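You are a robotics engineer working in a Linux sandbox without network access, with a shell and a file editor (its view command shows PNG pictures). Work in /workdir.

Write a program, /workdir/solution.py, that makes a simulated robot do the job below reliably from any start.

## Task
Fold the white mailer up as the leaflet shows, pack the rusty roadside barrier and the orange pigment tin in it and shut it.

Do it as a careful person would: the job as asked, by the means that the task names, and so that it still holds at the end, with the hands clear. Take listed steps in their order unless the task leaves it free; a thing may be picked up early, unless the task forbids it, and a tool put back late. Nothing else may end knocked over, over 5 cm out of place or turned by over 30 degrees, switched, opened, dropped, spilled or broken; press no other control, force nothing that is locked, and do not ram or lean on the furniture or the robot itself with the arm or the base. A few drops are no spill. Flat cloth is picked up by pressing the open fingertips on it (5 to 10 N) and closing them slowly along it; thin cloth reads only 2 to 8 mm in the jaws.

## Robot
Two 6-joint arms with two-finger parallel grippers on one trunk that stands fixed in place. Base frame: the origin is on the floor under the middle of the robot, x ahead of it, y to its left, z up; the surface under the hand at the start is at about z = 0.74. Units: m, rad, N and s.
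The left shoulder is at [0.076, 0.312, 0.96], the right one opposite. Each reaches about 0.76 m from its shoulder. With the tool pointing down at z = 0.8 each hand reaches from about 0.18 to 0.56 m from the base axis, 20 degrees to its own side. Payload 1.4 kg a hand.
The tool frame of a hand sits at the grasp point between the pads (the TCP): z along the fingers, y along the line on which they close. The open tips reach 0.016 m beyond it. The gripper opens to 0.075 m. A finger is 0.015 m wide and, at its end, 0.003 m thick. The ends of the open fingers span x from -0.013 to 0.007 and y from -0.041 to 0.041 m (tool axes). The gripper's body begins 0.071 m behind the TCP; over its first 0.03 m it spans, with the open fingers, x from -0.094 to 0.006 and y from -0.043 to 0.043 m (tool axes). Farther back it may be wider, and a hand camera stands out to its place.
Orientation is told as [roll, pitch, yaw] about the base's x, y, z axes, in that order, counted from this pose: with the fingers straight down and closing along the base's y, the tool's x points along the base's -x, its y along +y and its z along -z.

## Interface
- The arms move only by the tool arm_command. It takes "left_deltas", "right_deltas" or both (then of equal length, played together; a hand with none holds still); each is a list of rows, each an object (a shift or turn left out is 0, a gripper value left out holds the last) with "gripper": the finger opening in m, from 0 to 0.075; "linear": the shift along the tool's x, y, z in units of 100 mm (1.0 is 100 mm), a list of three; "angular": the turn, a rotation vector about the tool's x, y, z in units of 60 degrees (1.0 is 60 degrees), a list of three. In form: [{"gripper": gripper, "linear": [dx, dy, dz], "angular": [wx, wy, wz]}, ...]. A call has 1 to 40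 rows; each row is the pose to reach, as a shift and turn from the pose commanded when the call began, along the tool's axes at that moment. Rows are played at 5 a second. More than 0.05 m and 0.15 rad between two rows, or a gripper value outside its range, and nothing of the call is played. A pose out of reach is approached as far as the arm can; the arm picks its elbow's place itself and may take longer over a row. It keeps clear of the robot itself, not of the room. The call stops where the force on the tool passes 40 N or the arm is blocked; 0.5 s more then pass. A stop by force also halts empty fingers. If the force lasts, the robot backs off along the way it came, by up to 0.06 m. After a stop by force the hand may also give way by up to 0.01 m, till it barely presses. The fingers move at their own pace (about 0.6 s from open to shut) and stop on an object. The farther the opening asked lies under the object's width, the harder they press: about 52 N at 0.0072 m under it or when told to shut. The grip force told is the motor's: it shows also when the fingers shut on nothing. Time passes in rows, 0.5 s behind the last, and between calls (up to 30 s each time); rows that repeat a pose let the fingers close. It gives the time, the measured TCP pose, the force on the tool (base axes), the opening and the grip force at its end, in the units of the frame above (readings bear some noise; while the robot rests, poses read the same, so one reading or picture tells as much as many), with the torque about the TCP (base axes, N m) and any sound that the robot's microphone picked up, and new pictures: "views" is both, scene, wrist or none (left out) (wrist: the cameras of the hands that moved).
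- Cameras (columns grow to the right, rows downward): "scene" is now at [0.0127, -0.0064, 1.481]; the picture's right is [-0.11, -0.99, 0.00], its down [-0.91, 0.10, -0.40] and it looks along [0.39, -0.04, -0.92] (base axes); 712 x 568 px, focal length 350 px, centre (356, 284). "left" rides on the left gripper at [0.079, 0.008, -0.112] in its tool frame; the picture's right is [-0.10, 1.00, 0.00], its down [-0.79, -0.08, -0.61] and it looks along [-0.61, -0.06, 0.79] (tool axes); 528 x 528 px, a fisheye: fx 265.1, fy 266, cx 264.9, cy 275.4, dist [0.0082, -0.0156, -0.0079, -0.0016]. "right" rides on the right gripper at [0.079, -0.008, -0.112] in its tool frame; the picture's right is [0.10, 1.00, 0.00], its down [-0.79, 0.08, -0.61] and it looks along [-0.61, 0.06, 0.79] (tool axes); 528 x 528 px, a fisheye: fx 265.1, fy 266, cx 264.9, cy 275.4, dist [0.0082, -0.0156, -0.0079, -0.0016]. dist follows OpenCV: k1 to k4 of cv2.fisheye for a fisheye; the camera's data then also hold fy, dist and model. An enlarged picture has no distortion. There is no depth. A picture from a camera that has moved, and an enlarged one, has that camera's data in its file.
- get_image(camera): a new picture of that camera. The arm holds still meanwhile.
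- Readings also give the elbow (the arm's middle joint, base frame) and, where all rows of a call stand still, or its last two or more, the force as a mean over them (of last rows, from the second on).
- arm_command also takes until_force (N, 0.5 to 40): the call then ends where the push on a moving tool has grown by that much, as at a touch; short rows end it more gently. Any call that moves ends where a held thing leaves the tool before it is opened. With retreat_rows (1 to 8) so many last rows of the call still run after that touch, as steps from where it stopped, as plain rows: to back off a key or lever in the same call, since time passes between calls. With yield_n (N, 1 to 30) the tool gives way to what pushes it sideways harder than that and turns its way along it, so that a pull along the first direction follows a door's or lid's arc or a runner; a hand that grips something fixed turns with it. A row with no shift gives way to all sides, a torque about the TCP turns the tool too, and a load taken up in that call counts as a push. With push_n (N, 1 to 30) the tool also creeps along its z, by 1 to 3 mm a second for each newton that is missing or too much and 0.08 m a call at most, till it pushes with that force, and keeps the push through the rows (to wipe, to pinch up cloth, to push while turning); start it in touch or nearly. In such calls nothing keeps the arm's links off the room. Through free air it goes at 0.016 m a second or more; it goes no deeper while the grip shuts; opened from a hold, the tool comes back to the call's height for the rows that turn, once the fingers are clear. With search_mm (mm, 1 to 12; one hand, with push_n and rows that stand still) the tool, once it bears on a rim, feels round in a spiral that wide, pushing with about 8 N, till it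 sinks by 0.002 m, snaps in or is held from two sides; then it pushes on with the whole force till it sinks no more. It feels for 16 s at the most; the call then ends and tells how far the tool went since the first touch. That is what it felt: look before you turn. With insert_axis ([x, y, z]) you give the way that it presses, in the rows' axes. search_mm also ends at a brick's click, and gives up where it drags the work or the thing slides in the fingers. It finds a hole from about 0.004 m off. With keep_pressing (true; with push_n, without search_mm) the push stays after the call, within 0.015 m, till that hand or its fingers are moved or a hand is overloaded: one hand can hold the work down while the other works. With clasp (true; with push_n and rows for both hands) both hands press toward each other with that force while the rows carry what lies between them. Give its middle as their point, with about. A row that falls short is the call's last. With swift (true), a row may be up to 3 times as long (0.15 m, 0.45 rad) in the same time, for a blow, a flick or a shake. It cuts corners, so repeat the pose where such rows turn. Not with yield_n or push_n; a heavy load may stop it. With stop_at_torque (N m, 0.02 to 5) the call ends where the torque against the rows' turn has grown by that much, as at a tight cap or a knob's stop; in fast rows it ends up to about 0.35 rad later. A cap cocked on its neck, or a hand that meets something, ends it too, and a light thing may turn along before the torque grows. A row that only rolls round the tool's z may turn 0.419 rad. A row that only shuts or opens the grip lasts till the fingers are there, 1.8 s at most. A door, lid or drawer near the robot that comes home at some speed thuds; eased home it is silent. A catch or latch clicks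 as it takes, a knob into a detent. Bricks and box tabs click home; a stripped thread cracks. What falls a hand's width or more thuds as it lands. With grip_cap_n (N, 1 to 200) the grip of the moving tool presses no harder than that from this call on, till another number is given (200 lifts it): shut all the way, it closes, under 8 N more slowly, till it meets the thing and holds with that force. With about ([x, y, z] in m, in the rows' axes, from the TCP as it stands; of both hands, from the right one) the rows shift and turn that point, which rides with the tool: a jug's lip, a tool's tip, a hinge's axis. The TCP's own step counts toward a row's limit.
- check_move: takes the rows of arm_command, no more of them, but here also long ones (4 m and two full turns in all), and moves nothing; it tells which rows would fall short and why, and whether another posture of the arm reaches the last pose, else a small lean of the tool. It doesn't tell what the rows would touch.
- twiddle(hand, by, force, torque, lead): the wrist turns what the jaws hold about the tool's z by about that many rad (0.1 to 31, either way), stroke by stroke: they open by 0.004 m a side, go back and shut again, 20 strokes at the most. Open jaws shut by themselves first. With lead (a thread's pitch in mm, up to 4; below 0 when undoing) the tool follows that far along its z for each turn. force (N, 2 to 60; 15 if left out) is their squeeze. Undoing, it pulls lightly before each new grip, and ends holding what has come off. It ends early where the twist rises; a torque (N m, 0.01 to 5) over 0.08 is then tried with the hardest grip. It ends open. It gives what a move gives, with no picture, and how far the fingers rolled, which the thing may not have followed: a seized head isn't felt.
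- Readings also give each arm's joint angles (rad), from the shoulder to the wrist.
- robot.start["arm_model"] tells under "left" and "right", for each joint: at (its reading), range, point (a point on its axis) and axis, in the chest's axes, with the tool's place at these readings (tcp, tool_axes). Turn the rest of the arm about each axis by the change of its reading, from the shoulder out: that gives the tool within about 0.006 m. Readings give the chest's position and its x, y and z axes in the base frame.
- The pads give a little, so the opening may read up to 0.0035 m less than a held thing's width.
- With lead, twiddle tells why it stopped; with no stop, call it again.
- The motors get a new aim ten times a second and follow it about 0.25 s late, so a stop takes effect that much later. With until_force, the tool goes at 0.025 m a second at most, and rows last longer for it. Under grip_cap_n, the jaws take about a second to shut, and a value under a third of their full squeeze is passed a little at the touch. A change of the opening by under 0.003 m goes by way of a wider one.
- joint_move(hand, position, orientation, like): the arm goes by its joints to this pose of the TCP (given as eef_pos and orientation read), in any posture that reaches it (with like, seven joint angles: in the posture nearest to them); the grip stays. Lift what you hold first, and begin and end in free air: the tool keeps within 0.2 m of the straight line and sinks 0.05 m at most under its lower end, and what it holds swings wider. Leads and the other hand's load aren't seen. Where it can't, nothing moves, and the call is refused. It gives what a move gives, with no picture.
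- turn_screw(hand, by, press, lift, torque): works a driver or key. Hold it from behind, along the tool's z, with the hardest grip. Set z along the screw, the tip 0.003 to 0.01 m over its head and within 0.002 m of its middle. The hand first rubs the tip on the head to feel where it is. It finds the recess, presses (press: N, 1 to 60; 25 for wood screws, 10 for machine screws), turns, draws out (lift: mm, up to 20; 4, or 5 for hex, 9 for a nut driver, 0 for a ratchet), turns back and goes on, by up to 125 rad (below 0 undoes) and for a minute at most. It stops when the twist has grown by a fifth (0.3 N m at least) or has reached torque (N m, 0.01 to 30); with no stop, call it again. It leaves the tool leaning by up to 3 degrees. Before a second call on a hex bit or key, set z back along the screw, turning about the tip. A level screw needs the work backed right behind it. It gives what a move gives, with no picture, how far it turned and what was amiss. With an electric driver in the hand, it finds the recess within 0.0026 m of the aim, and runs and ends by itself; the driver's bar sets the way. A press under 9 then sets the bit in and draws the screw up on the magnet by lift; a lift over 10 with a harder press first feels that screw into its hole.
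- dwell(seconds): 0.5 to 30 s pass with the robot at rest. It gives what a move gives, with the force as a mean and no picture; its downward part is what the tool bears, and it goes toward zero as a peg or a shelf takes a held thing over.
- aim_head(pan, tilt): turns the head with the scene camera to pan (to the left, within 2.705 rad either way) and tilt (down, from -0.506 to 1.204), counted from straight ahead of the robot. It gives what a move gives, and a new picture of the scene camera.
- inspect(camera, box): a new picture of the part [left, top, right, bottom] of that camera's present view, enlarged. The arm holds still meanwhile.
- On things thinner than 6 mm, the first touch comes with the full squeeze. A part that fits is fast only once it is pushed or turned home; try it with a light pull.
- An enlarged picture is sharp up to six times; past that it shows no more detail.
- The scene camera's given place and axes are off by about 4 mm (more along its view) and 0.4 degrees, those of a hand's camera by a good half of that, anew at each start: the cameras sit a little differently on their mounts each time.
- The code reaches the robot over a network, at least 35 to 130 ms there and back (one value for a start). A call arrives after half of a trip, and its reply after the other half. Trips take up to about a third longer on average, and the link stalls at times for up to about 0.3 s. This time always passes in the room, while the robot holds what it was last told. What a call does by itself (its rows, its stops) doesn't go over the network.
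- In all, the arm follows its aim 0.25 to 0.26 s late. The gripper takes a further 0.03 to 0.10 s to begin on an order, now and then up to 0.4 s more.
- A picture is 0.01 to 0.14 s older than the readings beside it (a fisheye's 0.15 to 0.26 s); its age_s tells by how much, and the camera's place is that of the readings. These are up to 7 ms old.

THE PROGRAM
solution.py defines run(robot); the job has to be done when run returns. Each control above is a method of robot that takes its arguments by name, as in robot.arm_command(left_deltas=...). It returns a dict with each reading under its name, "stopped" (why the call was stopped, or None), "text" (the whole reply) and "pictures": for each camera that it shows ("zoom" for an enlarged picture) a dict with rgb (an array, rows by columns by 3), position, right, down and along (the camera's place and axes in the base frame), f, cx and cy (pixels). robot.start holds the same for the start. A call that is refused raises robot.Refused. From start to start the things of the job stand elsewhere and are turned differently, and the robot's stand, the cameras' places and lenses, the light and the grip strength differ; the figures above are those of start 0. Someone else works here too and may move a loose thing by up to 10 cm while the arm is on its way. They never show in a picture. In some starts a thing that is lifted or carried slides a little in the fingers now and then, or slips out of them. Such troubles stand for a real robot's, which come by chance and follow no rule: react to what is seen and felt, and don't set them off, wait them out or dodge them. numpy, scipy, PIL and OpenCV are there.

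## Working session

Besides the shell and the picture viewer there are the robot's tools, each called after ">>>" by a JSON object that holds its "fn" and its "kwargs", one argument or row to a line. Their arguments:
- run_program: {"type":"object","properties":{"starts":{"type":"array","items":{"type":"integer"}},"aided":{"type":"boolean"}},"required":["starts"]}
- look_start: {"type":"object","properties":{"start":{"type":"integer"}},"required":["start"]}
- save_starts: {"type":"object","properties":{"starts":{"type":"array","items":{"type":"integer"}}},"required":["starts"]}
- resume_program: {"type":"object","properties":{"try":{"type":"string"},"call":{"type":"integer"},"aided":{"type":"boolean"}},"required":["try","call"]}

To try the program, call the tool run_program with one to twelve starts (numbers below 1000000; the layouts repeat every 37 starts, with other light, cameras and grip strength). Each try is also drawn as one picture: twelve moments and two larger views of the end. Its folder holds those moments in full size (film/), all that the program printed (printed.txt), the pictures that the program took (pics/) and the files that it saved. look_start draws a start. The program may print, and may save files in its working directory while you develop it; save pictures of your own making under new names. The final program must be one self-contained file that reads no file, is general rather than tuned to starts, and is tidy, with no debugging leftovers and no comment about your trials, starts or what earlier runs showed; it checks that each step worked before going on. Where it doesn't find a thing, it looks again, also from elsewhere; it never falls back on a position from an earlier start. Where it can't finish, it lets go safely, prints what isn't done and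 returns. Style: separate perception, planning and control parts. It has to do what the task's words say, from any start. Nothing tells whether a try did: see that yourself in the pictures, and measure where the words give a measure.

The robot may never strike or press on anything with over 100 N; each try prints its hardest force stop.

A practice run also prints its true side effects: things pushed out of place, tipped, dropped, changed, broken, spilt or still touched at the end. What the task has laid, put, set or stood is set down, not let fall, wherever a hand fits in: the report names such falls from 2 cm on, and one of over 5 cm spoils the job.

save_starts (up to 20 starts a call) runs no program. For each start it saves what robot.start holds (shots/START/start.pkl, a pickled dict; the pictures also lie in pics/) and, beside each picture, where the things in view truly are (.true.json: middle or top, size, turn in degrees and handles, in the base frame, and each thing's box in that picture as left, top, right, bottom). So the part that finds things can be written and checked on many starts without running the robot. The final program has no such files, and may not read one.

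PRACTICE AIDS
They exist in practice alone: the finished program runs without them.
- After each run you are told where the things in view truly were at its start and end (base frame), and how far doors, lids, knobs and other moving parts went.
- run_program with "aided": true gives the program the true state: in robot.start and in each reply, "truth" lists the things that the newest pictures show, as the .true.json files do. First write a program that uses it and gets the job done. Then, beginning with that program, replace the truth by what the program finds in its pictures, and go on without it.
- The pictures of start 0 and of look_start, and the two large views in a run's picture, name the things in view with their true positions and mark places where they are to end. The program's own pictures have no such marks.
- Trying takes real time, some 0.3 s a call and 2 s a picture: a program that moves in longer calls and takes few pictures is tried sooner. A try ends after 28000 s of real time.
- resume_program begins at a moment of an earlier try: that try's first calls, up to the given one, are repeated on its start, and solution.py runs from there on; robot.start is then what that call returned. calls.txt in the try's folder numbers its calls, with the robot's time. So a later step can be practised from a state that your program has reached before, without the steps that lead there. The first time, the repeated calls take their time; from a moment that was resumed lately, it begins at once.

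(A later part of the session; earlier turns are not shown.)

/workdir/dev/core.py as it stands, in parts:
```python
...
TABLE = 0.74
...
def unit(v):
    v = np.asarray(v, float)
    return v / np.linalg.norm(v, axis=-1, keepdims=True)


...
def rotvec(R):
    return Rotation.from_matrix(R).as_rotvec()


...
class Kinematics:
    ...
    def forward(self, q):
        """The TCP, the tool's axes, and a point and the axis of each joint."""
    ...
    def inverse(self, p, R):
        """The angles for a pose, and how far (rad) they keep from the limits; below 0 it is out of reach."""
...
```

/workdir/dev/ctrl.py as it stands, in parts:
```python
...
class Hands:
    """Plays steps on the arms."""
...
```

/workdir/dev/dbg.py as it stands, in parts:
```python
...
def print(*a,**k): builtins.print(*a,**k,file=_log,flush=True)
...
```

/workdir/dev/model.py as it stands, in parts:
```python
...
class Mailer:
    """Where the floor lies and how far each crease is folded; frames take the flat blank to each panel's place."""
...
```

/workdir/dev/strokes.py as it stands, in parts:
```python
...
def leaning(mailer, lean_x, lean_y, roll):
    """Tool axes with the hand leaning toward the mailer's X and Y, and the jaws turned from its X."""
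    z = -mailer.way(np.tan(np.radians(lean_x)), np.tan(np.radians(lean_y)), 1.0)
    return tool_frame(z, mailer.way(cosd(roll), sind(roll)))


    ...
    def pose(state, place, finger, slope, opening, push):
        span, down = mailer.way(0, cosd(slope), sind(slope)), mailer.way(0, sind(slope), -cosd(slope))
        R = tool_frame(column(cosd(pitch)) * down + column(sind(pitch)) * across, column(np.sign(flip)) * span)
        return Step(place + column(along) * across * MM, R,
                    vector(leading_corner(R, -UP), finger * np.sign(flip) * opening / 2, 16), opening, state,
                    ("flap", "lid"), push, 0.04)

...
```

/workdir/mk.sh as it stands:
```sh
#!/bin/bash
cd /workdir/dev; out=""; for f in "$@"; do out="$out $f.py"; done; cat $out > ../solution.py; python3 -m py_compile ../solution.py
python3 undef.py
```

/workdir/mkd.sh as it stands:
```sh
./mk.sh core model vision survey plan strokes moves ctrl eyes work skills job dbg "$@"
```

```bash
cd /workdir; awk '/^[0-9][0-9]:/{if(t)print t,n,c; t=$1;n=0;c=0} /robot_link/&&!/-I -S/{n++;c+=$1}' /tmp/top.log | head -36 | tr '\n' ';'; echo; for s in 0 17; do echo "#### $s"; cut -c1-190 runs/061_start$s/log.txt | grep -v "^  File\|^    " | grep -n "" | sed -n '1,14p' ;  cut -c1-190 runs/061_start$s/log.txt | grep -v "^  File\|^    " | sed -n '/>> ends/,$p'; done
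```

```text
07:30:59 0 0;07:31:59 4 45.2;07:32:59 8 94.2;07:33:59 8 99.8;07:34:59 7 91.4;07:35:59 6 65.1;07:36:59 6 63.4;07:37:59 6 56.7;07:38:59 6 54.4;07:39:59 6 53.3;07:40:59 6 52;07:41:59 6 54.4;07:42:59 6 55.4;07:43:59 4 34.2;07:44:59 4 33.5;07:45:59 4 32.6;07:46:59 4 32.1;07:47:59 4 33.5;07:48:59 2 17.7;07:49:59 2 20.2;07:51:00 2 22.5;07:52:00 2 23.6;07:53:00 1 16.7;07:54:00 1 16.5;07:55:00 1 18.4;07:56:00 1 18.6;07:57:00 1 19.5;07:58:00 1 19.4;07:59:00 0 0;08:00:00 0 0;08:01:00 0 0;08:02:00 0 0;08:03:00 0 0;08:04:00 0 0;
#### 0
1:>> sur
2:[ 0.31   0.9   -0.445  0.465]  @455,140,-52 {'next table': ([0.6, -0.775, 0.74], 0), 'leaflet': ([0.817, -0.224, 0.849], 3)}
3:== sur call 5 t=8 real=12
4:>> cal
5:12 sights [('left', array([ 0.3, -0.3, -0.1, -3. , -0.4,  0.6]), array([ 1.3, -0.1, -3.2])), ('right', array([-0.8,  0.4, -0.1, -3. ,  1.9, -3.7]), array([-0.5,  3.3, -2.8]))] [ 9.391  2.037
6:  [39] look 445/454  @459,142,-52 | true:  445,142,-52
7:== cal call 39 t=100 real=159
8:>> aside
9:  plan(1) the barrier R 0.0 turn=-48 end=-80 lean=-1
10:  [47] picked R tip[277, -170, -4] err[-1, -2, -4] w=35.4 F[-1, -1, 2] |  @445,142,-52
11:  [54] set R tip[356, -216, 0] err[-1, 1, 0] w=35.4 F[0, 0, 0] |  @445,142,-52
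12:  left at [ 0.509 -0.273  0.755] [ 0.509 -0.272  0.752] 17.0
13:  plan(2) the tin R 2.6 turn=10 end=40 lean=-24
14:  !! ASTRAY File "solution.py", line 2105, in pick
>> ends
  plan(6) the left inner L 0.0 along=-2 out=31 pitch=-1 flip=-1
  [231] look 766/793 front=35 Lbe=32 Linner=44 Rbe=37 Rinner=33 @450,144,-52 | true:  436,143,-52
  [233] gripped L tip[-184, -1, 31] err[1, 1, 2] w=2.0 F[-1, 0, -1] | Linner=59 @439,142,-52
  [234] led L tip[-248, 68, 29] err[0, -2, 2] w=2.0 F[1, -5, 2] | Linner=52 Rbe=36 @347,188,-88
  [237] look 729/775 front=35 Lbe=32 Linner=45 Rbe=36 Rinner=33 @360,189,-88 | true:  347,188,-88
  plan(1) the left back ear L 0.7 along=-2 out=32 pitch=-13 flip=-1
  [240] look 738/765 front=35 Lbe=32 Linner=46 Rbe=36 Rinner=33 @361,189,-88 | true:  347,188,-88
  [242] gripped L tip[-111, 100, 35] err[0, 3, 6] w=2.0 F[-3, 2, 1] | Lbe=58 Linner=45 @351,182,-88
  [243] led L tip[-95, 100, 41] err[-3, 3, 8] w=2.0 F[1, 3, 3] | Lbe=96 @349,192,-88
  [246] look 603/630 front=35 Lbe=76 Linner=46 Rbe=36 Rinner=33 @363,192,-88 | true:  349,192,-88
  plan(1) the right back ear L 1.9 along=16 out=32 pitch=-25 flip=1
  [249] look 425/476 front=36 Lbe=75 Linner=46 Rbe=36 Rinner=33 @363,192,-88 | true:  349,192,-88
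  [251] gripped L tip[107, 81, 32] err[-3, 2, 3] w=2.0 F[3, 2, 0] | Lbe=76 Rbe=58 @352,199,-88
  [252] led L tip[93, 85, 37] err[1, 6, 4] w=2.0 F[-2, -4, 1] | Rbe=96 @357,190,-88
  [255] look 494/529 front=35 Lbe=75 Linner=46 Rbe=75 Rinner=34 @370,191,-88 | true:  356,192,-88
  plan(4) the left back ear L 8.5 along=-12 out=38 pitch=9 flip=-0
  [258] look 638/676 front=35 Lbe=75 Linner=46 Rbe=75 Rinner=34 @369,193,-88 | true:  356,192,-88
  [260] gripped L tip[-97, 106, 42] err[-1, 0, 2] w=2.0 F[-2, -4, 1] | Lbe=87 Rbe=76 @356,192,-88
  [261] led L tip[-96, 76, 56] err[0, -2, -2] w=2.0 F[0, -5, 1] | back=22 @342,191,-88 z2 tilt1
  [264] look 614/662 front=35 back=19 Lbe=76 Linner=46 Rbe=74 Rinner=34 @355,193,-88 | true:  342,191,-88
  plan(4) the left back ear L 18.5 along=2 out=33 pitch=35 flip=-1
  [268] look 660/726 front=35 back=19 Lbe=75 Linner=46 Rbe=74 Rinner=34 @355,192,-88 | true:  342,191,-88
  [270] gripped L tip[-96, 80, 45] err[-1, 0, 2] w=2.0 F[-1, -2, 1] | back=18 @340,192,-88 z2 tilt1
   !! call 271 the arm can: row 18 (row 18: the arm would meet the robot's body; short by 0.01 m and 0.07 rad)
  [271] led L tip[-97, 32, 37] err[0, 0, 0] w=2.0 F[0, -8, 23] | back=71 @340,192,-88
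  [274] look 596/652 front=35 back=19 Lbe=76 Linner=46 Rbe=74 Rtop=-4 Rinner=34 @345,191,-87 | true:  332,191,-87
  plan(4) the left back ear L 14.8 along=9 out=34 pitch=38 flip=-1
   !! call 276 the arm can: row 3 (row 3: joint 4 at its end (1 is at the shoulder); short by 0.025 m and 0.07 rad)
  !! ASTRAY File "solution.py", line 1765, in go
  [281] look 428/460 front=35 back=20 Lbe=76 Ltop=-4 Linner=49 Rbe=74 Rinner=32 @345,193,-87 | true: Ltop=1 Linner=44 332,191,-87
  plan(4) the left back ear L 15.5 along=6 out=30 pitch=37 flip=-0
  [288] look 710/758 front=35 back=20 Lbe=75 Ltop=-4 Linner=49 Rbe=74 Rinner=33 @345,192,-87 | true: Ltop=1 Linner=44 332,191,-87
  [290] gripped L tip[-93, 75, 43] err[3, -2, 4] w=2.0 F[0, 0, 2] | back=20 lid=-2 @330,188,-87 z2 tilt1
   !! call 291 the arm can: row 15 (row 15: the arm would meet the robot's body; short by 0.003 m and 0.017 rad)
  [291] led L tip[-93, 32, 36] err[0, 0, 0] w=2.0 F[0, -2, 18] | back=69 @327,188,-87
  [294] look 591/654 front=35 back=21 Lbe=77 Ltop=-4 Linner=49 Rbe=74 Rinner=33 @333,187,-86 | true: Ltop=1 Linner=44 319,187,-86
  plan(4) the right back ear L 15.1 along=-9 out=33 pitch=30 flip=1
   !! call 296 the arm can: row 2 (row 2: joint 4 at its end (1 is at the shoulder); short by 0.012 m and 0.017 rad)
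  !! ASTRAY File "solution.py", line 1765, in go
  [300] look 429/459 front=35 back=22 Lbe=76 Ltop=-7 Linner=52 Rbe=57 Rinner=31 @331,188,-87 | true: Ltop=1 Linner=44 318,186,-87
Traceback (most recent call last):
sol.Stuck: the back wall doesn't come up

#### 17
1:>> sur
2:[ 0.31   0.895 -0.39   0.51 ]  @460,180,-72 {'next table': ([0.6, -0.72, 0.74], 0), 'leaflet': ([0.782, -0.145, 0.849], -5)}
3:== sur call 5 t=9 real=13
4:>> cal
5:12 sights [('left', array([ 1. ,  0. , -0. ,  2.2,  0.4,  2.7]), array([ 0.8,  0.6, -0.8])), ('right', array([ 0.2, -0.1,  0.6, -0.6,  1.8, -0.9]), array([ 3.1,  1.3, -2.9]))] [-5.277  1.501
6:  [39] look 463/464  @451,196,-71 | true:  458,187,-72
7:== cal call 39 t=102 real=167
8:>> aside
9:  plan(1) the barrier R 0.1 turn=28 end=-3 lean=-3
10:  [47] picked R tip[333, -67, -2] err[-1, -3, -2] w=34.9 F[-2, 0, 4] |  @458,187,-72
11:  [54] set R tip[460, -84, -2] err[0, -1, -2] w=34.9 F[-1, -3, 4] |  @458,187,-72
12:  left at [ 0.519 -0.265  0.752] [ 0.521 -0.273  0.752] 14.999999999999998
13:   {'barrier': ([0.521, -0.273, 0.752], 15), 'tin': ([0.36, -0.285, 0.75], 0)} [([0.521, -0.279, 0.752], 15.0, 0), ([0.359, -0.289, 0.749], -114.0, 0)]
14:== aside call 57 t=128 real=210
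>> ends
  plan(2) the left back ear L 3.3 along=1 out=32 pitch=-33 flip=-1
  [205] look 669/713 front=28 Lbe=34 Linner=45 Rbe=32 Rtop=-4 Rinner=48 @453,217,-70 | true:  461,207,-71
  [207] gripped L tip[-110, 97, 37] err[0, 3, 7] w=2.2 F[0, 0, 2] | front=28 Lbe=58 Linner=42 @463,206,-72 z2 tilt1
  [208] led L tip[-92, 99, 40] err[0, 5, 6] w=2.2 F[0, -4, 5] | Lbe=96 @465,209,-71
  [211] look 582/598 front=28 Lbe=76 Linner=45 Rbe=32 Rtop=-5 Rinner=48 @457,217,-70 | true: Ltop=0 465,208,-71
  plan(2) the right back ear L 13.1 along=-3 out=31 pitch=-49 flip=0
  [214] look 469/507 front=28 Lbe=75 Ltop=-4 Linner=45 Rbe=33 Rtop=-5 Rinner=48 @458,217,-70 | true: Rtop=0 Rinner=44 465,208,-71
  [216] gripped L tip[116, 102, 37] err[5, 4, 8] w=2.2 F[4, 2, 1] | Lbe=76 Rbe=60 @467,206,-70
  [217] led L tip[98, 104, 41] err[5, 6, 8] w=2.2 F[-7, -5, 2] | Rbe=96 @475,206,-71
  [220] look 419/451 front=27 Lbe=74 Ltop=-4 Linner=44 Rbe=76 Rtop=-5 Rinner=48 @464,217,-71 | true: Rtop=0 Rinner=44 471,208,-72
  plan(9) the left inner L 0.0 along=-1 out=31 pitch=3 flip=-0
  [223] look 732/787 front=26 Lbe=75 Ltop=-4 Linner=45 Rbe=75 Rtop=-5 Rinner=49 @462,218,-71 | true: Ltop=0 Linner=42 471,208,-72
  [225] gripped L tip[-184, -1, 29] err[2, 0, 1] w=2.2 F[-2, 3, -1] | Linner=54 Rbe=76 @473,206,-71
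  [226] led L tip[-233, -34, 26] err[4, 0, 1] w=2.2 F[2, -4, 1] | Linner=48 @373,226,-89
  [229] look 705/763 front=26 Lbe=75 Ltop=-4 Linner=48 Rbe=75 Rtop=-5 Rinner=49 @364,234,-88 | true: Ltop=1 Linner=44 373,226,-89
  plan(4) the left back ear L 4.3 along=-12 out=24 pitch=9 flip=-1
  [232] look 614/645 front=27 Lbe=75 Ltop=-4 Linner=48 Rbe=75 Rtop=-6 Rinner=49 @364,234,-88 | true: Ltop=1 Linner=44 373,226,-89
  [234] gripped L tip[-96, 106, 27] err[0, -1, 2] w=2.2 F[0, 1, 0] | Lbe=88 Linner=43 @373,227,-89
  [235] led L tip[-95, 86, 45] err[1, 0, -1] w=2.2 F[-1, -4, 0] | back=17 Lbe=86 @358,226,-89 z5 tilt2
  [238] look 456/610 front=27 Lbe=75 Linner=53 Rbe=74 Rtop=-6 Rinner=48 @351,234,-88 | true: back=16 Linner=43 361,226,-89 z18 tilt16
  plan(4) the left back ear L 2.1 along=-11 out=29 pitch=9 flip=-0
  [241] look 441/610 front=27 Lbe=75 Ltop=4 Linner=55 Rbe=75 Rtop=-6 Rinner=48 @349,234,-88 | true: back=16 Linner=43 361,226,-89 z18 tilt16
  [243] gripped L tip[-97, 107, 31] err[-1, 1, 1] w=2.2 F[0, 4, 0] | Lbe=88 @361,228,-88 z18 tilt16
  [244] led L tip[-95, 81, 48] err[1, -2, -2] w=2.2 F[-1, -5, 0] | back=22 @344,226,-88 z2 tilt1
  [247] look 579/656 front=26 back=19 Lbe=76 Ltop=-4 Linner=48 Rbe=74 Rtop=-6 Rinner=48 @336,234,-87 | true: Ltop=1 Linner=43 344,226,-89
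  plan(69) the left inner L 0.0 along=-0 out=31 pitch=1 flip=-1
  [250] look 715/805 front=27 back=19 Lbe=76 Ltop=-4 Linner=48 Rbe=74 Rtop=-6 Rinner=48 @335,233,-87 | true: Ltop=1 Linner=43 344,226,-89
  [252] gripped L tip[-182, -1, 28] err[4, 0, 0] w=2.2 F[-2, 2, -1] | back=18 Lbe=76 Linner=53 @345,221,-88
  [253] led L tip[-188, -20, 24] err[3, 2, -1] w=2.2 F[5, -4, 2] | Linner=47 @388,234,-69
  [256] look 682/767 front=26 back=18 Lbe=75 Ltop=-4 Linner=48 Rbe=74 Rtop=-6 Rinner=49 @379,242,-68 | true: Ltop=1 Linner=44 388,234,-69
  plan(68) the left back ear L 122.4 along=3 out=29 pitch=33 flip=-0
  !! STUCK no hand can get at the left back ear
  !! ASTRAY File "solution.py", line 1946, in set_out
  [259] look 420/445 front=26 back=18 Lbe=75 Ltop=-6 Linner=51 Rbe=74 Rtop=-4 Rinner=47 @379,242,-68 | true: Ltop=1 Linner=44 388,234,-69
  plan(1) the left inner L 0.1 along=2 out=31 pitch=10 flip=-1
  [266] look 722/804 front=26 back=18 Lbe=75 Ltop=-6 Linner=50 Rbe=74 Rtop=-4 Rinner=47 @379,241,-68 | true: Ltop=1 Linner=44 388,234,-69
  [268] gripped L tip[-184, 2, 28] err[3, -1, 0] w=2.2 F[0, 1, -1] | Linner=52 @389,230,-69
  [269] led L tip[-196, 77, 24] err[3, 1, -1] w=2.2 F[4, -7, 2] | Linner=46 @390,252,-90
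  [272] look 700/779 front=26 back=17 Lbe=75 Ltop=-5 Linner=49 Rbe=74 Rtop=-4 Rinner=48 @381,260,-89 | true: Ltop=1 Linner=44 390,252,-90
  plan(68) the right back ear L 157.7 along=-10 out=38 pitch=29 flip=0
  !! STUCK no hand can get at the right back ear
  !! ASTRAY File "solution.py", line 1946, in set_out
  [275] look 424/433 front=27 back=17 Lbe=75 Ltop=-5 Linner=50 Rbe=74 Rtop=-4 Rinner=47 @381,260,-89 | true: Ltop=1 Linner=44 390,252,-90
  plan(1) the left inner L 0.0 along=-2 out=27 pitch=3 flip=-1
  [282] look 709/781 front=26 back=17 Lbe=75 Ltop=-5 Linner=50 Rbe=74 Rtop=-4 Rinner=47 @380,259,-89 | true: Ltop=1 Linner=44 390,252,-90
  [284] gripped L tip[-182, -2, 24] err[3, 0, -1] w=2.2 F[-1, 2, -1] | Linner=53 @391,248,-90
  [285] led L tip[-122, -13, 21] err[1, 0, -1] w=2.2 F[3, -2, 0] | Linner=47 @374,185,-92
  [288] look 692/776 front=26 back=17 Lbe=75 Ltop=-5 Linner=50 Rbe=74 Rtop=-4 Rinner=48 @365,192,-91 | true: Ltop=1 Linner=44 374,185,-92
  plan(68) the left back ear L 146.0 along=-11 out=37 pitch=31 flip=-1
  !! STUCK no hand can get at the left back ear
  !! ASTRAY File "solution.py", line 1946, in set_out
  [292] look 449/457 front=27 back=17 Lbe=76 Ltop=-7 Linner=52 Rbe=74 Rinner=45 @366,192,-91 | true: Ltop=1 Linner=44 374,185,-92
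  plan(1) the left inner L 0.3 along=-1 out=35 pitch=21 flip=-1
  [299] look 728/811 front=26 back=17 Lbe=75 Ltop=-8 Linner=51 Rbe=74 Rinner=46 @365,191,-91 | true: Ltop=1 Linner=44 374,185,-92
  [301] gripped L tip[-188, 0, 30] err[2, 1, 0] w=2.2 F[-2, 0, 0] | Linner=51 @376,180,-92
  [302] led L tip[-238, 22, 27] err[3, 2, 0] w=2.2 F[4, -3, 1] | Linner=45 @365,229,-103
  [305] look 672/772 front=26 back=16 Lbe=75 Ltop=-7 Linner=51 Rbe=74 Rinner=46 @355,237,-102 | true: Ltop=1 Linner=44 365,229,-103
Traceback (most recent call last):
sol.Stuck: the back wall doesn't come up
```

```bash
cd /workdir; for s in 7 16; do echo "#### $s"; cut -c1-200 runs/061_start$s/log.txt | grep -v "^  File\|^    \|tipped L tip.*F\[.*XXX" | grep -v "look [0-9]*/[0-9]*.*true:  " | sed 's/; the commanded pose is now the measured one//' | sed -n '5,200p' | head -75; done
```

```text
#### 7
12 sights [('left', array([2.1, 0.4, 0.1, 4.1, 3.3, 0.5]), array([-1.3,  0.1,  1.4])), ('right', array([ 3.2,  0.1,  0.5, -3.8, -0.8,  0. ]), array([-5.2,  0.4,  1.7]))] [-5.953 -2.807  1.79  -2.964  
== cal call 39 t=103 real=165
>> aside
  plan(1) the barrier R 0.0 turn=-93 end=-40 lean=-0
  [47] picked R tip[478, -4, -3] err[0, -2, -3] w=35.3 F[0, 0, 3] |  @291,370,-86
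  [54] set R tip[627, -30, -1] err[0, -1, -1] w=35.3 F[0, 1, 0] |  @291,370,-86
  left at [ 0.31  -0.243  0.754] [ 0.31  -0.243  0.752] 173.0
  plan(1) the tin R 0.0 turn=70 end=83 lean=0
  [64] picked R tip[330, -14, 1] err[2, -2, -3] w=39.8 F[4, -3, 0] |  @291,370,-86
  [71] set R tip[636, 112, 1] err[0, -4, -3] w=39.8 F[-1, 1, 1] |  @291,370,-86
  left at [ 0.454 -0.232  0.75 ] [ 0.451 -0.232  0.749] 0.0
   {'barrier': ([0.31, -0.243, 0.752], 173), 'tin': ([0.451, -0.232, 0.75], 0)} [([0.302, -0.253, 0.752], 171.0, 0), ([0.44, -0.249, 0.749], -124.0, 0)]
== aside call 74 t=159 real=246
>> edges
  plan(8) the edge of the right back ear L 0.0 along=5 pitch=0 flip=0
  [84] shut L tip[123, 85, -1] err[1, -4, -2] w=65.8 F[-1, 1, 25] |  @292,366,-86
  [85] tipped L tip[114, 91, 28] err[4, 2, 1] w=53.8 F[3, -2, 24] | Rbe=49 @292,369,-86
  plan(1) the edge of the right back ear L 0.0 along=5 pitch=0 flip=1
  [96] shut L tip[120, 87, -1] err[-1, -2, -2] w=67.2 F[-2, -2, 24] | Rbe=20 @291,367,-86
  [97] tipped L tip[111, 92, 27] err[5, 2, -1] w=49.3 F[4, -3, 24] | Rbe=73 @291,369,-86
  plan(7) the edge of the right inner L 0.0 along=3 pitch=-0 flip=1
  [109] shut L tip[199, -2, 1] err[-2, -5, 0] w=69.7 F[-2, 0, 25] | Rbe=34 @291,369,-86
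  [110] tipped L tip[190, 5, 31] err[2, 2, 2] w=62.7 F[0, -1, 25] | Rtop=2 Rinner=50 @291,370,-86
  plan(1) the edge of the right inner L 0.0 along=4 pitch=-0 flip=0
  [122] shut L tip[196, -1, 1] err[-2, -5, -1] w=71.4 F[0, 0, 26] | Rinner=21 @291,370,-86
  [123] tipped L tip[176, 5, 23] err[-6, 1, -7] w=38.6 F[1, -2, 28] | Rtop=10 Rinner=94 @291,370,-86
  plan(6) the edge of the left back ear L 0.0 along=5 pitch=-0 flip=-0
  [134] shut L tip[-121, 85, -1] err[1, -4, -2] w=68.6 F[1, -2, 25] | Rtop=1 Rinner=45 @291,373,-86
  [135] tipped L tip[-111, 89, 28] err[-3, -1, -1] w=58.5 F[-3, 2, 24] | Lbe=55 @291,373,-86
  plan(1) the edge of the left back ear L 0.0 along=5 pitch=-0 flip=-0
  [146] shut L tip[-120, 85, -1] err[0, -5, -2] w=59.1 F[0, 0, 25] | Lbe=24 @291,374,-87
  [147] tipped L tip[-106, 88, 20] err[3, -1, -4] w=38.6 F[1, 0, 25] | Lbe=98 @291,374,-87
  plan(8) the right inner L 0.0 along=1 out=27 pitch=2 flip=0
  [155] gripped L tip[178, 1, 25] err[-4, 0, 1] w=2.0 F[2, 1, -1] | Lbe=49 Rinner=57 @292,379,-87
  [156] led L tip[228, 77, 21] err[-2, 1, -1] w=2.0 F[-3, -3, 2] | Rinner=51 @383,339,-91
  plan(1) the edge of the left inner L 0.0 along=-7 pitch=1 flip=-1
  [168] shut L tip[-197, -12, -1] err[3, -5, -3] w=71.4 F[2, -3, 24] | Rinner=45 @383,340,-91
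  [169] tipped L tip[-191, -9, 29] err[-4, -2, -1] w=58.8 F[-2, -1, 25] | Linner=50 @383,336,-91
  plan(1) the edge of the left inner L 0.0 along=-7 pitch=0 flip=-0
  [181] shut L tip[-198, -11, -1] err[0, -4, -2] w=66.4 F[1, -2, 26] | Linner=22 @383,338,-91
  [182] tipped L tip[-190, -10, 26] err[-4, -3, -1] w=53.5 F[-3, -1, 26] | Linner=74 @383,337,-91
  plan(2) the edge of the front L 0.8 along=-80 pitch=-8 flip=1
  [194] shut L tip[-86, -105, -1] err[-1, -13, -2] w=63.6 F[-1, 1, 25] | Linner=36 @382,335,-90
   !! call 195 the arm can: row 3 (row 3: the arm would meet the robot's body; short by 0.006 m and 0.017 rad)
  [195] tipped L tip[-82, -99, 3] err[0, 0, 0] w=60.5 F[0, 0, 23] |  @382,335,-90
   !! call 196 stopped: stopped in row 4 (left hand): the force on the tool passed its limit at 40 N (the readings are from after the stop)
  plan(1) the edge of the front L 0.8 along=-73 pitch=-8 flip=1
  [206] shut L tip[-82, -103, 0] err[-2, -11, -2] w=64.7 F[-2, -2, 24] |  @386,336,-91
   !! call 207 the arm can: row 4 (row 4: the arm would meet the robot's body; short by 0.004 m and 0.017 rad)
  [207] tipped L tip[-79, -100, 3] err[0, 0, 0] w=60.2 F[0, 5, 22] |  @386,336,-91
   !! call 208 stopped: stopped in row 3 (left hand): the force on the tool passed its limit at 40 N (the readings are from after the stop)
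  plan(1) the edge of the front L 0.8 along=-76 pitch=-8 flip=1
  [218] shut L tip[-84, -101, 0] err[-2, -8, -2] w=67.2 F[-1, 0, 24] |  @386,338,-91
   !! call 219 the arm can: row 4 (row 4: the arm would meet the robot's body; short by 0.007 m and 0.017 rad)
  [219] tipped L tip[-79, -99, 1] err[0, 0, 0] w=65.8 F[-1, 3, 24] |  @386,338,-91
   !! call 220 stopped: stopped in row 3 (left hand): the force on the tool passed its limit at 40 N (the readings are from after the stop)
  plan(1) the edge of the front L 0.8 along=-64 pitch=-8 flip=0
  [229] shut L tip[-75, -103, -1] err[-2, -11, -3] w=64.4 F[-2, -1, 24] |  @387,340,-91
   !! call 230 the arm can: row 4 (row 4: the arm would meet the robot's body; short by 0.004 m and 0.017 rad)
  [230] tipped L tip[-71, -101, 2] err[0, 0, 0] w=60.8 F[0, 2, 23] |  @387,340,-91
   !! call 231 stopped: stopped in row 3 (left hand): the force on the tool passed its limit at 40 N (the readings are from after the stop)
  plan(1) the edge of the front L 1.1 along=-79 pitch=-10 flip=0
  [242] shut L tip[-87, -102, 0] err[-2, -9, -2] w=65.0 F[0, 0, 23] |  @392,342,-92
   !! call 243 the arm can: row 3 (row 3: the arm would meet the robot's body; short by 0.004 m and 0.017 rad)
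  [243] tipped L tip[-81, -101, 1] err[0, 0, 0] w=61.0 F[-1, 3, 24] |  @392,342,-92
   !! call 244 stopped: stopped in row 3 (left hand): the force on the tool passed its limit at 40 N (the readings are from after the stop)
  plan(1) the edge of the front L 1.0 along=-75 pitch=-9 flip=0
  [255] shut L tip[-82, -103, 0] err[-1, -10, -2] w=66.9 F[-1, 1, 23] |  @391,345,-92
   !! call 256 the arm can: row 4 (row 4: the arm would meet the robot's body; short by 0.006 m and 0.017 rad)
  [256] tipped L tip[-78, -99, 2] err[0, 0, 0] w=62.7 F[-2, 2, 25] |  @391,345,-92
   !! call 257 stopped: stopped in row 3 (left hand): the force on the tool passed its limit at 40 N (the readings are from after the stop)
  plan(1) the edge of the front L 1.0 along=-69 pitch=-9 flip=0
  [267] shut L tip[-79, -109, 1] err[-2, -16, -1] w=41.7 F[-2, 1, 25] |  @392,344,-92
  [269] tipped L tip[-71, -97, 22] err[4, 2, 3] w=39.2 F[0, -4, 27] |  @392,344,-92
sol.Stuck: the front doesn't come up
#### 16
12 sights [('left', array([-1.7, -0.9,  0.8, -4.9,  3.2, -5.6]), array([ 1.9,  2.3, -2. ])), ('right', array([-2.2,  0.9, -0.3,  0.5,  0.1, -1.4]), array([ 1.4, -0.3, -0.2]))] [ 12.525  -2.214   2.111
== cal call 40 t=110 real=183
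>> aside
  plan(1) the barrier R 0.1 turn=-73 end=-126 lean=5
   !! call 41  the arm can: row 28 (row 28: the arm would meet the robot's body; short by 0.009 m and 0.035 rad)
  !! ASTRAY File "solution.py", line 1765, in go
  plan(2) the tin R 2.3 turn=34 end=-61 lean=-22
  [57] picked R tip[306, 22, 3] err[1, 0, -2] w=39.7 F[-1, 3, 1] |  @311,281,-60
  [62] set R tip[567, -150, 3] err[-2, -3, -3] w=39.7 F[0, -3, 1] |  @311,281,-60
  left at [ 0.47  -0.288  0.749] [ 0.469 -0.286  0.749] 0.0
  plan(1) the barrier R 0.0 turn=-19 end=-180 lean=-0
  !! ASTRAY File "solution.py", line 2105, in pick
   {'barrier': ([0.251, -0.016, 0.752], 107), 'tin': ([0.477, -0.285, 0.75], 0)} [([0.243, -0.012, 0.752], 108.0, 0), ([0.473, -0.274, 0.749], 55.0, 0)]
== aside call 75 t=183 real=294
>> edges
  plan(6) the edge of the front L 0.0 along=64 pitch=-0 flip=1
  [84] shut L tip[64, -95, 0] err[-4, -3, -1] w=69.4 F[1, 1, 24] |  @309,279,-60
   !! call 85 stopped: stopped in row 38 (left hand): the force on the tool passed its limit at 40 N (the readings are from after the stop)
  [85] tipped L tip[69, -88, 32] err[0, 0, 0] w=53.6 F[1, -1, -1] | front=17 @311,280,-60
  plan(1) the edge of the front L 0.0 along=24 pitch=0 flip=0
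   !! call 98 stopped: stopped in row 1 (left hand): the force on the tool passed its limit at 40 N (the readings are from after the stop)
  [98] shut L tip[36, -94, 0] err[0, 0, 0] w=65.4 F[0, 1, -1] |  @312,283,-60
  [99] tipped L tip[41, -85, 33] err[1, -4, 5] w=58.3 F[-3, -3, 26] | front=68 @312,282,-60
  plan(5) the edge of the right inner L 0.0 along=3 pitch=-0 flip=0
  [110] shut L tip[198, -1, 0] err[-2, -3, -2] w=71.6 F[0, 2, 27] | front=32 @313,281,-60
  [112] tipped L tip[188, 5, 26] err[1, 2, -3] w=62.6 F[3, 0, 24] | Rtop=3 Rinner=50 @313,282,-60
  plan(1) the edge of the right inner L 0.0 along=1 pitch=0 flip=1
  [124] shut L tip[195, -2, 0] err[-4, -3, -2] w=70.1 F[-2, -1, 26] | Rtop=1 Rinner=20 @313,281,-60
  [125] tipped L tip[175, 1, 17] err[-9, 0, -11] w=39.7 F[0, 0, 22] | Rtop=10 Rinner=93 @313,281,-60
  plan(4) the edge of the right back ear L 0.0 along=5 pitch=-0 flip=1
  [137] shut L tip[119, 86, 0] err[-3, -3, -1] w=68.2 F[-2, -1, 26] | Rtop=1 Rinner=44 @315,278,-60
  [138] tipped L tip[113, 90, 25] err[5, 1, -3] w=53.3 F[6, 2, 22] | Rbe=50 @313,281,-60
  plan(1) the edge of the right back ear L 0.0 along=5 pitch=-0 flip=1
  [150] shut L tip[117, 86, 0] err[-3, -3, -1] w=65.1 F[-1, 0, 26] | Rbe=22 @315,278,-60
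  [151] tipped L tip[109, 90, 24] err[3, 0, -4] w=48.0 F[5, 2, 21] | Rbe=80 @315,278,-60
  plan(3) the edge of the left back ear L 0.0 along=5 pitch=0 flip=-1
  [161] shut L tip[-124, 85, 1] err[-2, -4, 0] w=68.2 F[1, 0, 27] | Rbe=38 @312,283,-60
  [162] tipped L tip[-113, 90, 29] err[-5, 0, 0] w=53.3 F[-2, 0, 25] | Lbe=51 @313,281,-60
  plan(1) the edge of the left back ear L 0.0 along=5 pitch=-0 flip=-1
   !! call 174 stopped: stopped in row 1 (left hand): the force on the tool passed its limit at 40 N (the readings are from after the stop)
  [174] shut L tip[-121, 82, 2] err[0, 0, 0] w=66.7 F[-1, 0, -1] | Lbe=22 @311,282,-59
  [175] tipped L tip[-111, 91, 26] err[-6, 1, -3] w=48.0 F[-4, -2, 25] | Lbe=77 @312,281,-60
  plan(4) the edge of the left inner L 6.1 along=14 pitch=-5 flip=-1
  [186] shut L tip[-203, 7, 3] err[-3, -4, 1] w=69.8 F[2, -1, 28] | Lbe=36 @310,284,-60
   !! call 187 the arm can: row 15 (row 15: the arm would meet the robot's body; short by 0.003 m and 0.017 rad)
  [187] tipped L tip[-201, 16, 2] err[0, 0, 0] w=69.8 F[-1, -1, 25] | Ltop=2 @310,284,-60
   !! call 188 the arm can: row 1 (row 1: the arm would meet the robot's body; short by 0.004 m and 0.087 rad)
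  [190] look 504/537 front=31 Lbe=37 Linner=4 Rbe=37 Rinner=46 @328,283,-61 | true: Ltop=2 Linner=-0 310,284,-60
  plan(2) the edge of the left inner L 4.8 along=13 pitch=-6 flip=-0
  [194] look 570/602 front=31 Lbe=37 Rbe=38 Rinner=47 @326,281,-61 | true: Ltop=1 310,284,-60
  [198] shut L tip[-206, 6, 2] err[-5, -3, 1] w=63.2 F[2, 0, 28] | Ltop=-0 @309,286,-60
   !! call 199 the arm can: row 18 (row 18: the arm would meet the robot's body; short by 0.007 m and 0.035 rad)
  [199] tipped L tip[-205, 15, 3] err[0, 0, 0] w=61.7 F[-1, 0, 23] | Linner=4 @309,286,-60
   !! call 200 the arm can: row 1 (row 1: the arm would meet the robot's body; short by 0.005 m and 0.105 rad)
  plan(2) the edge of the left inner L 2.8 along=14 pitch=-5 flip=-0
  [206] look 575/605 front=31 Lbe=37 Ltop=-5 Linner=5 Rbe=38 Rinner=47 @326,283,-61 | true: Ltop=-0 Linner=1 309,286,-60
  [212] shut L tip[-211, 4, 2] err[-10, -6, 2] w=51.5 F[0, 1, 28] | Linner=1 @308,288,-60
   !! call 213 the arm can: row 20 (row 20: the arm would meet the robot's body; short by 0.007 m and 0.035 rad)
  [213] tipped L tip[-211, 16, 2] err[0, 0, 0] w=39.7 F[0, 0, 24] |  @308,288,-60
   !! call 214 the arm can: row 1 (row 1: the arm would meet the robot's body; short by 0.005 m and 0.105 rad)
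  [216] look 507/531 front=31 Lbe=36 Ltop=-5 Linner=5 Rbe=37 Rinner=47 @327,286,-62 | true: Ltop=-1 Linner=1 308,288,-60
  plan(2) the edge of the left inner L 2.2 along=14 pitch=-5 flip=-0
  [220] look 573/602 front=31 Lbe=36 Ltop=-6 Linner=5 Rbe=38 Rinner=47 @330,279,-62 | true: Ltop=-0 Linner=0 314,282,-61
  [226] shut L tip[-214, 6, 2] err[-13, -4, 2] w=43.1 F[0, -1, 27] |  @312,284,-61
   !! call 227 the arm can: row 20 (row 20: the arm would meet the robot's body; short by 0.005 m and 0.035 rad)
  [227] tipped L tip[-217, 16, 2] err[0, 0, 0] w=39.4 F[-1, 1, 24] |  @313,284,-61
  [230] look 568/595 front=31 Lbe=30 Ltop=-6 Linner=5 Rbe=37 Rinner=47 @329,266,-66 | true: Ltop=-0 Linner=0 312,268,-65
  plan(1) the edge of the left inner L 0.4 along=14 pitch=-5 flip=-1
  [234] look 606/650 front=31 Lbe=28 Ltop=-6 Linner=4 Rbe=38 Rinner=47 @328,264,-66 | true: Ltop=-0 Linner=0 312,268,-65
  [240] shut L tip[-212, 5, 1] err[-11, -5, 1] w=47.7 F[1, 0, 28] | Lbe=28 @311,269,-65
  [241] tipped L tip[-209, 11, 20] err[-4, 0, 0] w=38.7 F[-5, -3, 24] |  @311,269,-65
  [244] look 622/671 front=31 Lbe=28 Ltop=-5 Linner=5 Rbe=37 Rinner=47 @332,259,-66 | true: Ltop=-0 Linner=0 316,262,-64
  plan(1) the edge of the left inner L 0.4 along=15 pitch=-5 flip=-1
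  [247] look 611/660 front=31 Lbe=28 Ltop=-5 Linner=5 Rbe=37 Rtop=-4 Rinner=48 @333,258,-66 | true: Ltop=-0 Linner=0 316,262,-64
  [252] shut L tip[-212, 7, 3] err[-11, -5, 3] w=48.4 F[0, 1, 28] |  @315,263,-64
```

```bash
cd /workdir
cat dev/core.py; grep -l check_move runs/*/calls.txt | head -3
```

```text
import copy

import numpy as np
import cv2
from scipy.optimize import least_squares
from scipy.spatial.transform import Rotation

DOWN = np.diag([-1.0, 1.0, -1.0])
UP = np.array([0.0, 0.0, 1.0])
HANDS = ("left", "right")
MM = 0.001
TABLE = 0.74
OPEN = 75.0


def unit(v):
    v = np.asarray(v, float)
    return v / np.linalg.norm(v, axis=-1, keepdims=True)


def column(v):
    return np.asarray(v, float)[..., None]


def vector(*parts):
    return np.stack(np.broadcast_arrays(*parts), -1).astype(float)


def sind(degrees):
    return np.sin(np.radians(degrees))


def cosd(degrees):
    return np.cos(np.radians(degrees))


def turned(R, v):
    return np.einsum("...ij,...j->...i", R, v)


def rot(axis, angle):
    return cv2.Rodrigues(unit(axis) * float(angle))[0]


def rotvec(R):
    return Rotation.from_matrix(R).as_rotvec()


def from_rpy(rpy):
    return Rotation.from_euler("xyz", rpy).as_matrix() @ DOWN


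def to_rpy(R):
    return Rotation.from_matrix(R @ DOWN).as_euler("xyz")


def tool_frame(z, y):
    z = unit(z)
    y = unit(y - z * np.sum(y * z, -1, keepdims=True))
    return np.stack(np.broadcast_arrays(np.cross(y, z), y, z), -1)


class Kinematics:
    """One arm in closed form. Its angles are swing, shoulder, elbow, wrist pitch, wrist yaw and roll."""

    UPPER, FORE, FORE_BEND, WRIST = 0.264, np.hypot(0.245, 0.06), np.arctan2(0.06, 0.245), 0.074
    SHOULDER = np.array([0.02, 0.96])
    TCP = np.array([0.044, 0.0, 0.1663])
    LOW = np.radians([-145, -88, 2, -88, -88, -118])
    HIGH = np.radians([145, 118, 175, 88, 88, 118])
    STIFFNESS = np.array([80.0, 80.0, 80.0, 10.0, 10.0, 10.0])
    FLEX = np.array([0.0, 0.0, 0.0, 0.012, 0.012, 0.012])
    TRIM = np.array([0.015, 0.015, 0.015, 0.07, 0.05, 0.03])
    FRICTION = np.radians([0.08, 0.42, 0.33, 0.18, 0.2, 0.22])

    def __init__(self, hand):
        self.side = 1 if hand == "left" else -1
        self.base = np.array([0.06, 0.3 * self.side, 0.0])

    def from_reading(self, angles):
        swing, shoulder, _, elbow, pitch, yaw, roll = angles
        return np.array([-self.side * swing, shoulder, elbow, pitch, self.side * (yaw - np.pi / 2), -self.side * roll])

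    def forward(self, q):
        """The TCP, the tool's axes, and a point and the axis of each joint."""
        q = np.asarray(q, float)[..., None]
        swing, shoulder, elbow, pitch, yaw, roll = (q[..., i, :] for i in range(6))
        ahead = np.concatenate([np.cos(swing), np.sin(swing), 0 * swing], -1)
        across = np.cross(UP, ahead)

        def dipped(angle):
            return ahead * np.cos(angle) - UP * np.sin(angle)
        fore = shoulder + elbow - np.pi / 2
        link, back = dipped(fore + pitch), dipped(fore + pitch - np.pi / 2)
        points = [self.base + 0 * ahead, self.base + ahead * self.SHOULDER[0] + UP * self.SHOULDER[1]]
        points.append(points[-1] + self.UPPER * dipped(shoulder - np.pi / 2))
        points.append(points[-1] + self.FORE * dipped(fore - self.FORE_BEND))
        points += [points[-1] + self.WRIST * link] * 2
        z = link * np.cos(yaw) + across * np.sin(yaw)
        x = -back * np.cos(roll) - np.cross(z, back) * np.sin(roll)
        R = np.stack([x, np.cross(z, x), z], -1)
        axes = [UP + 0 * ahead, across, across, across, back, z]
        return points[-1] + R @ self.TCP, R, np.stack(points, -2), np.stack(axes, -2)

    def inverse(self, p, R):
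        """The angles for a pose, and how far (rad) they keep from the limits; below 0 it is out of reach."""
        wrist = p - R @ self.TCP - self.base
        swing = np.arctan2(wrist[..., 1], wrist[..., 0])
        ahead = np.stack([np.cos(swing), np.sin(swing), 0 * swing], -1)
        z = R[..., 2]
        yaw = np.arcsin(np.clip(np.sum(z * np.cross(UP, ahead), -1), -1, 1))
        dip = (np.arctan2(-z[..., 2], np.sum(z * ahead, -1)) + np.pi / 2) % (2 * np.pi) - np.pi / 2
        back = ahead * np.sin(dip)[..., None] + UP * np.cos(dip)[..., None]
        roll = np.arctan2(-np.sum(np.cross(z, back) * R[..., 0], -1), -np.sum(back * R[..., 0], -1))
        out = np.hypot(wrist[..., 0], wrist[..., 1]) - self.WRIST * np.cos(dip) - self.SHOULDER[0]
        rise = wrist[..., 2] + self.WRIST * np.sin(dip) - self.SHOULDER[1]
        span = np.hypot(out, rise)
        bend = np.arccos(np.clip((span ** 2 - self.UPPER ** 2 - self.FORE ** 2) / (2 * self.UPPER * self.FORE), -1, 1))
        shoulder = np.arctan2(out, rise) - np.arctan2(self.FORE * np.sin(bend), self.UPPER + self.FORE * np.cos(bend))
        elbow = bend + self.FORE_BEND
        q = np.stack([swing, shoulder, elbow, dip - (shoulder + elbow - np.pi / 2), yaw, roll], -1)
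        margin = np.minimum(q - self.LOW, self.HIGH - q).min(-1)
        return q, np.minimum(margin, (self.UPPER + self.FORE - 0.004 - span) * 6)

    def torques(self, q, point, force, moment=(0, 0, 0)):
        """What a force at a point of the tool (tool axes, from the TCP) and a moment do to each joint."""
        p, R, points, axes = self.forward(q)
        return np.cross(axes, (p + turned(R, point))[..., None, :] - points) @ force + axes @ moment

    def sag(self, q):
        return self.FLEX * self.torques(q, np.array([-0.044, 0.0, -0.096]), -8.8 * UP)
runs/003_start0/calls.txt
runs/030_start2/calls.txt
runs/031_start2/calls.txt
```

```bash
cd /workdir; grep -h -A3 "check_move" runs/030_start2/texts.txt | cut -c1-500 | head -12; ls dev/e*.py | tr '\n' ' '; grep -l check_move dev/e*.py
```

```text
dev/e10.py dev/e11.py dev/e12.py dev/e13.py dev/e14.py dev/e15.py dev/e16.py dev/e17.py dev/e18.py dev/e19.py dev/e20.py dev/e21.py dev/e22.py dev/e23.py dev/e24.py dev/e25.py dev/e26.py dev/e27.py dev/ed.py dev/evl.py dev/eyes.py dev/e16.pygrep: runs/030_start2/texts.txt: No such file or directory
```

```bash
cd /workdir; cat dev/e16.py | head -40; ls runs/030_start2 runs/031_start2 | head -30; head -c 1500 runs/031_start2/log.txt
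```

```text
def run(robot):
    H=Hands(robot); rng=np.random.default_rng(1); m=Mailer([0.35,0,TABLE],np.eye(3)); out=[]
    def cfg(h,lo,hi,lean):
        while True:
            p=rng.uniform(lo,hi); R=leaning(m,*rng.uniform((-lean,-lean,-180),(lean,lean,180))); q,mg=H[h].kin.inverse(p,R)
            if mg>0.1: return q
    for i in range(500):
        if True: Q={h:cfg(h,(0.25,-0.07,0.76),(0.45,0.07,0.86),50) for h in HANDS}
        else:
            h=HANDS[i%2]; Q={h:cfg(h,(0.08,-0.2,0.76),(0.27,0.3,1.0),75)}
        t=np.r_[np.linspace(0,0.55,8)[1:],np.linspace(0.55,1,34)[1:]]; a={}; W={}
        for h,q in Q.items():
            t=np.r_[np.linspace(0,1,7)[1:],np.ones(34)] if h==HANDS[i//2%2] else np.r_[np.zeros(6),0.2,0.4,np.linspace(0.5,1,32)]
            W[h]=H[h].measured+t[:,None]*(q-H[h].measured); p,R=H[h].kin.forward(W[h])[:2]; p0,R0=H[h].pose
            a[h+'_deltas']=[{"gripper":0.0 if i%2 else 0.075,"linear":(R0.T@(pp-p0)*10).tolist(),"angular":(rotvec(R0.T@RR)*3/np.pi).tolist()} for pp,RR in zip(p,R)]
        try: r=robot.check_move(**a)['text']
        except robot.Refused as e: r='REF '+str(e)
        out.append((W,r))
        if i<6: print(r)
    pickle.dump(out,open('guard.pkl','wb'))
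runs/030_start2:
calls.txt
film
film.png
guard.pkl
log.txt
pics
printed.txt
solution.py

runs/031_start2:
calls.txt
film
film.png
guard.pkl
log.txt
printed.txt
solution.py
right hand would fall short: row 8, 9, 10, 11, 12, 13, 14, 15, 16, 17, 18, 19, 20, 21, 22, 23, 24, 25, 26, 27, 28, 29, 30, 31, 32, 33, 34, 35, 36, 37, 38, 39, 40 (row 8: the arm would meet the other arm; short by 0.024 m and 0.192 rad; another posture of the arm reaches the last pose)
right hand would fall short: row 8, 9, 10, 11, 12, 13, 14, 15, 16, 17, 18, 19, 20, 21, 22, 23, 24, 25, 26, 27, 28, 29, 30, 31, 32, 33, 34, 35, 36, 37, 38, 39, 40 (row 8: the arm would meet the other arm; short by 0.048 m and 0.175 rad; no clear posture reaches the last pose from here; it does with the tool turned by [-0.07, 0.227, -0.122] rad about the base axes)
left hand would fall short: row 25, 26, 27, 28, 29, 30, 31, 32, 33, 34, 35, 36, 37, 38, 39, 40 (row 25: the arm would meet the other arm; short by 0.013 m and 0.0 rad; no clear posture reaches the last pose from here; it does with the tool turned by [-0.262, 0.0, 0.0] rad about the base axes)
left hand would fall short: row 31, 32, 33, 34, 35, 36, 37, 38, 39, 40 (row 31: the arm would meet the other arm; short by 0.007 m and 0.017 rad; another posture of the arm reaches the last pose)
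right hand would fall short: row 12, 13, 14, 15, 16, 17, 18, 19, 20, 21, 22, 23, 24, 25, 26, 27, 28, 29, 30, 31, 32, 33, 34, 35, 36, 37, 38, 39, 40 (row 12: the arm would meet the other arm; short by 0.003 m and 0.035 rad; another posture of the arm reaches the last pose)
```

```bash
cd /workdir; cat > dev/e28.py <<'EOF'
def run(robot):
    H=Hands(robot); h='left'; a=H[h]; rng=np.random.default_rng(int(a.pose[0][0]*1e5)); m=Mailer([0.35,0,TABLE],np.eye(3)); out=[]; t0=time.time()
    while time.time()-t0<150:
        p=rng.uniform((0.10,-0.12,0.69),(0.24,0.55,0.80 if rng.random()<0.7 else 1.0)); lean=rng.choice([30,55,70]); R=leaning(m,*rng.uniform((-lean,-lean,-180),(lean,lean,180)))
        d=unit([1,rng.normal()*0.3,rng.uniform(0,0.4)])
        P=p+np.linspace(0.22,0,34)[:,None]*d; q,mg=a.kin.inverse(P,np.broadcast_to(R,(34,3,3)))
        n=np.argmax(np.r_[mg<0.03,True])
        if n<14 or np.abs(np.diff(q[:n],axis=0)).max()>0.3: continue
        W=np.vstack([np.linspace(a.measured,q[0],7)[1:],q[:n]]); P,RR=a.kin.forward(W)[:2]; p0,R0=a.pose
        try: r=robot.check_move(left_deltas=[{"gripper":0.075*(len(out)%2),"linear":(R0.T@(pp-p0)*10).tolist(),"angular":(rotvec(R0.T@Rr)*3/np.pi).tolist()} for pp,Rr in zip(P,RR)])['text']
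        except robot.Refused as e: r='REF '+str(e)
        out.append((W,75*(len(out)%2),r))
    pickle.dump(out,open('guard.pkl','wb')); print(len(out))
EOF
./mkd.sh e28
```

```text
(no output)
```

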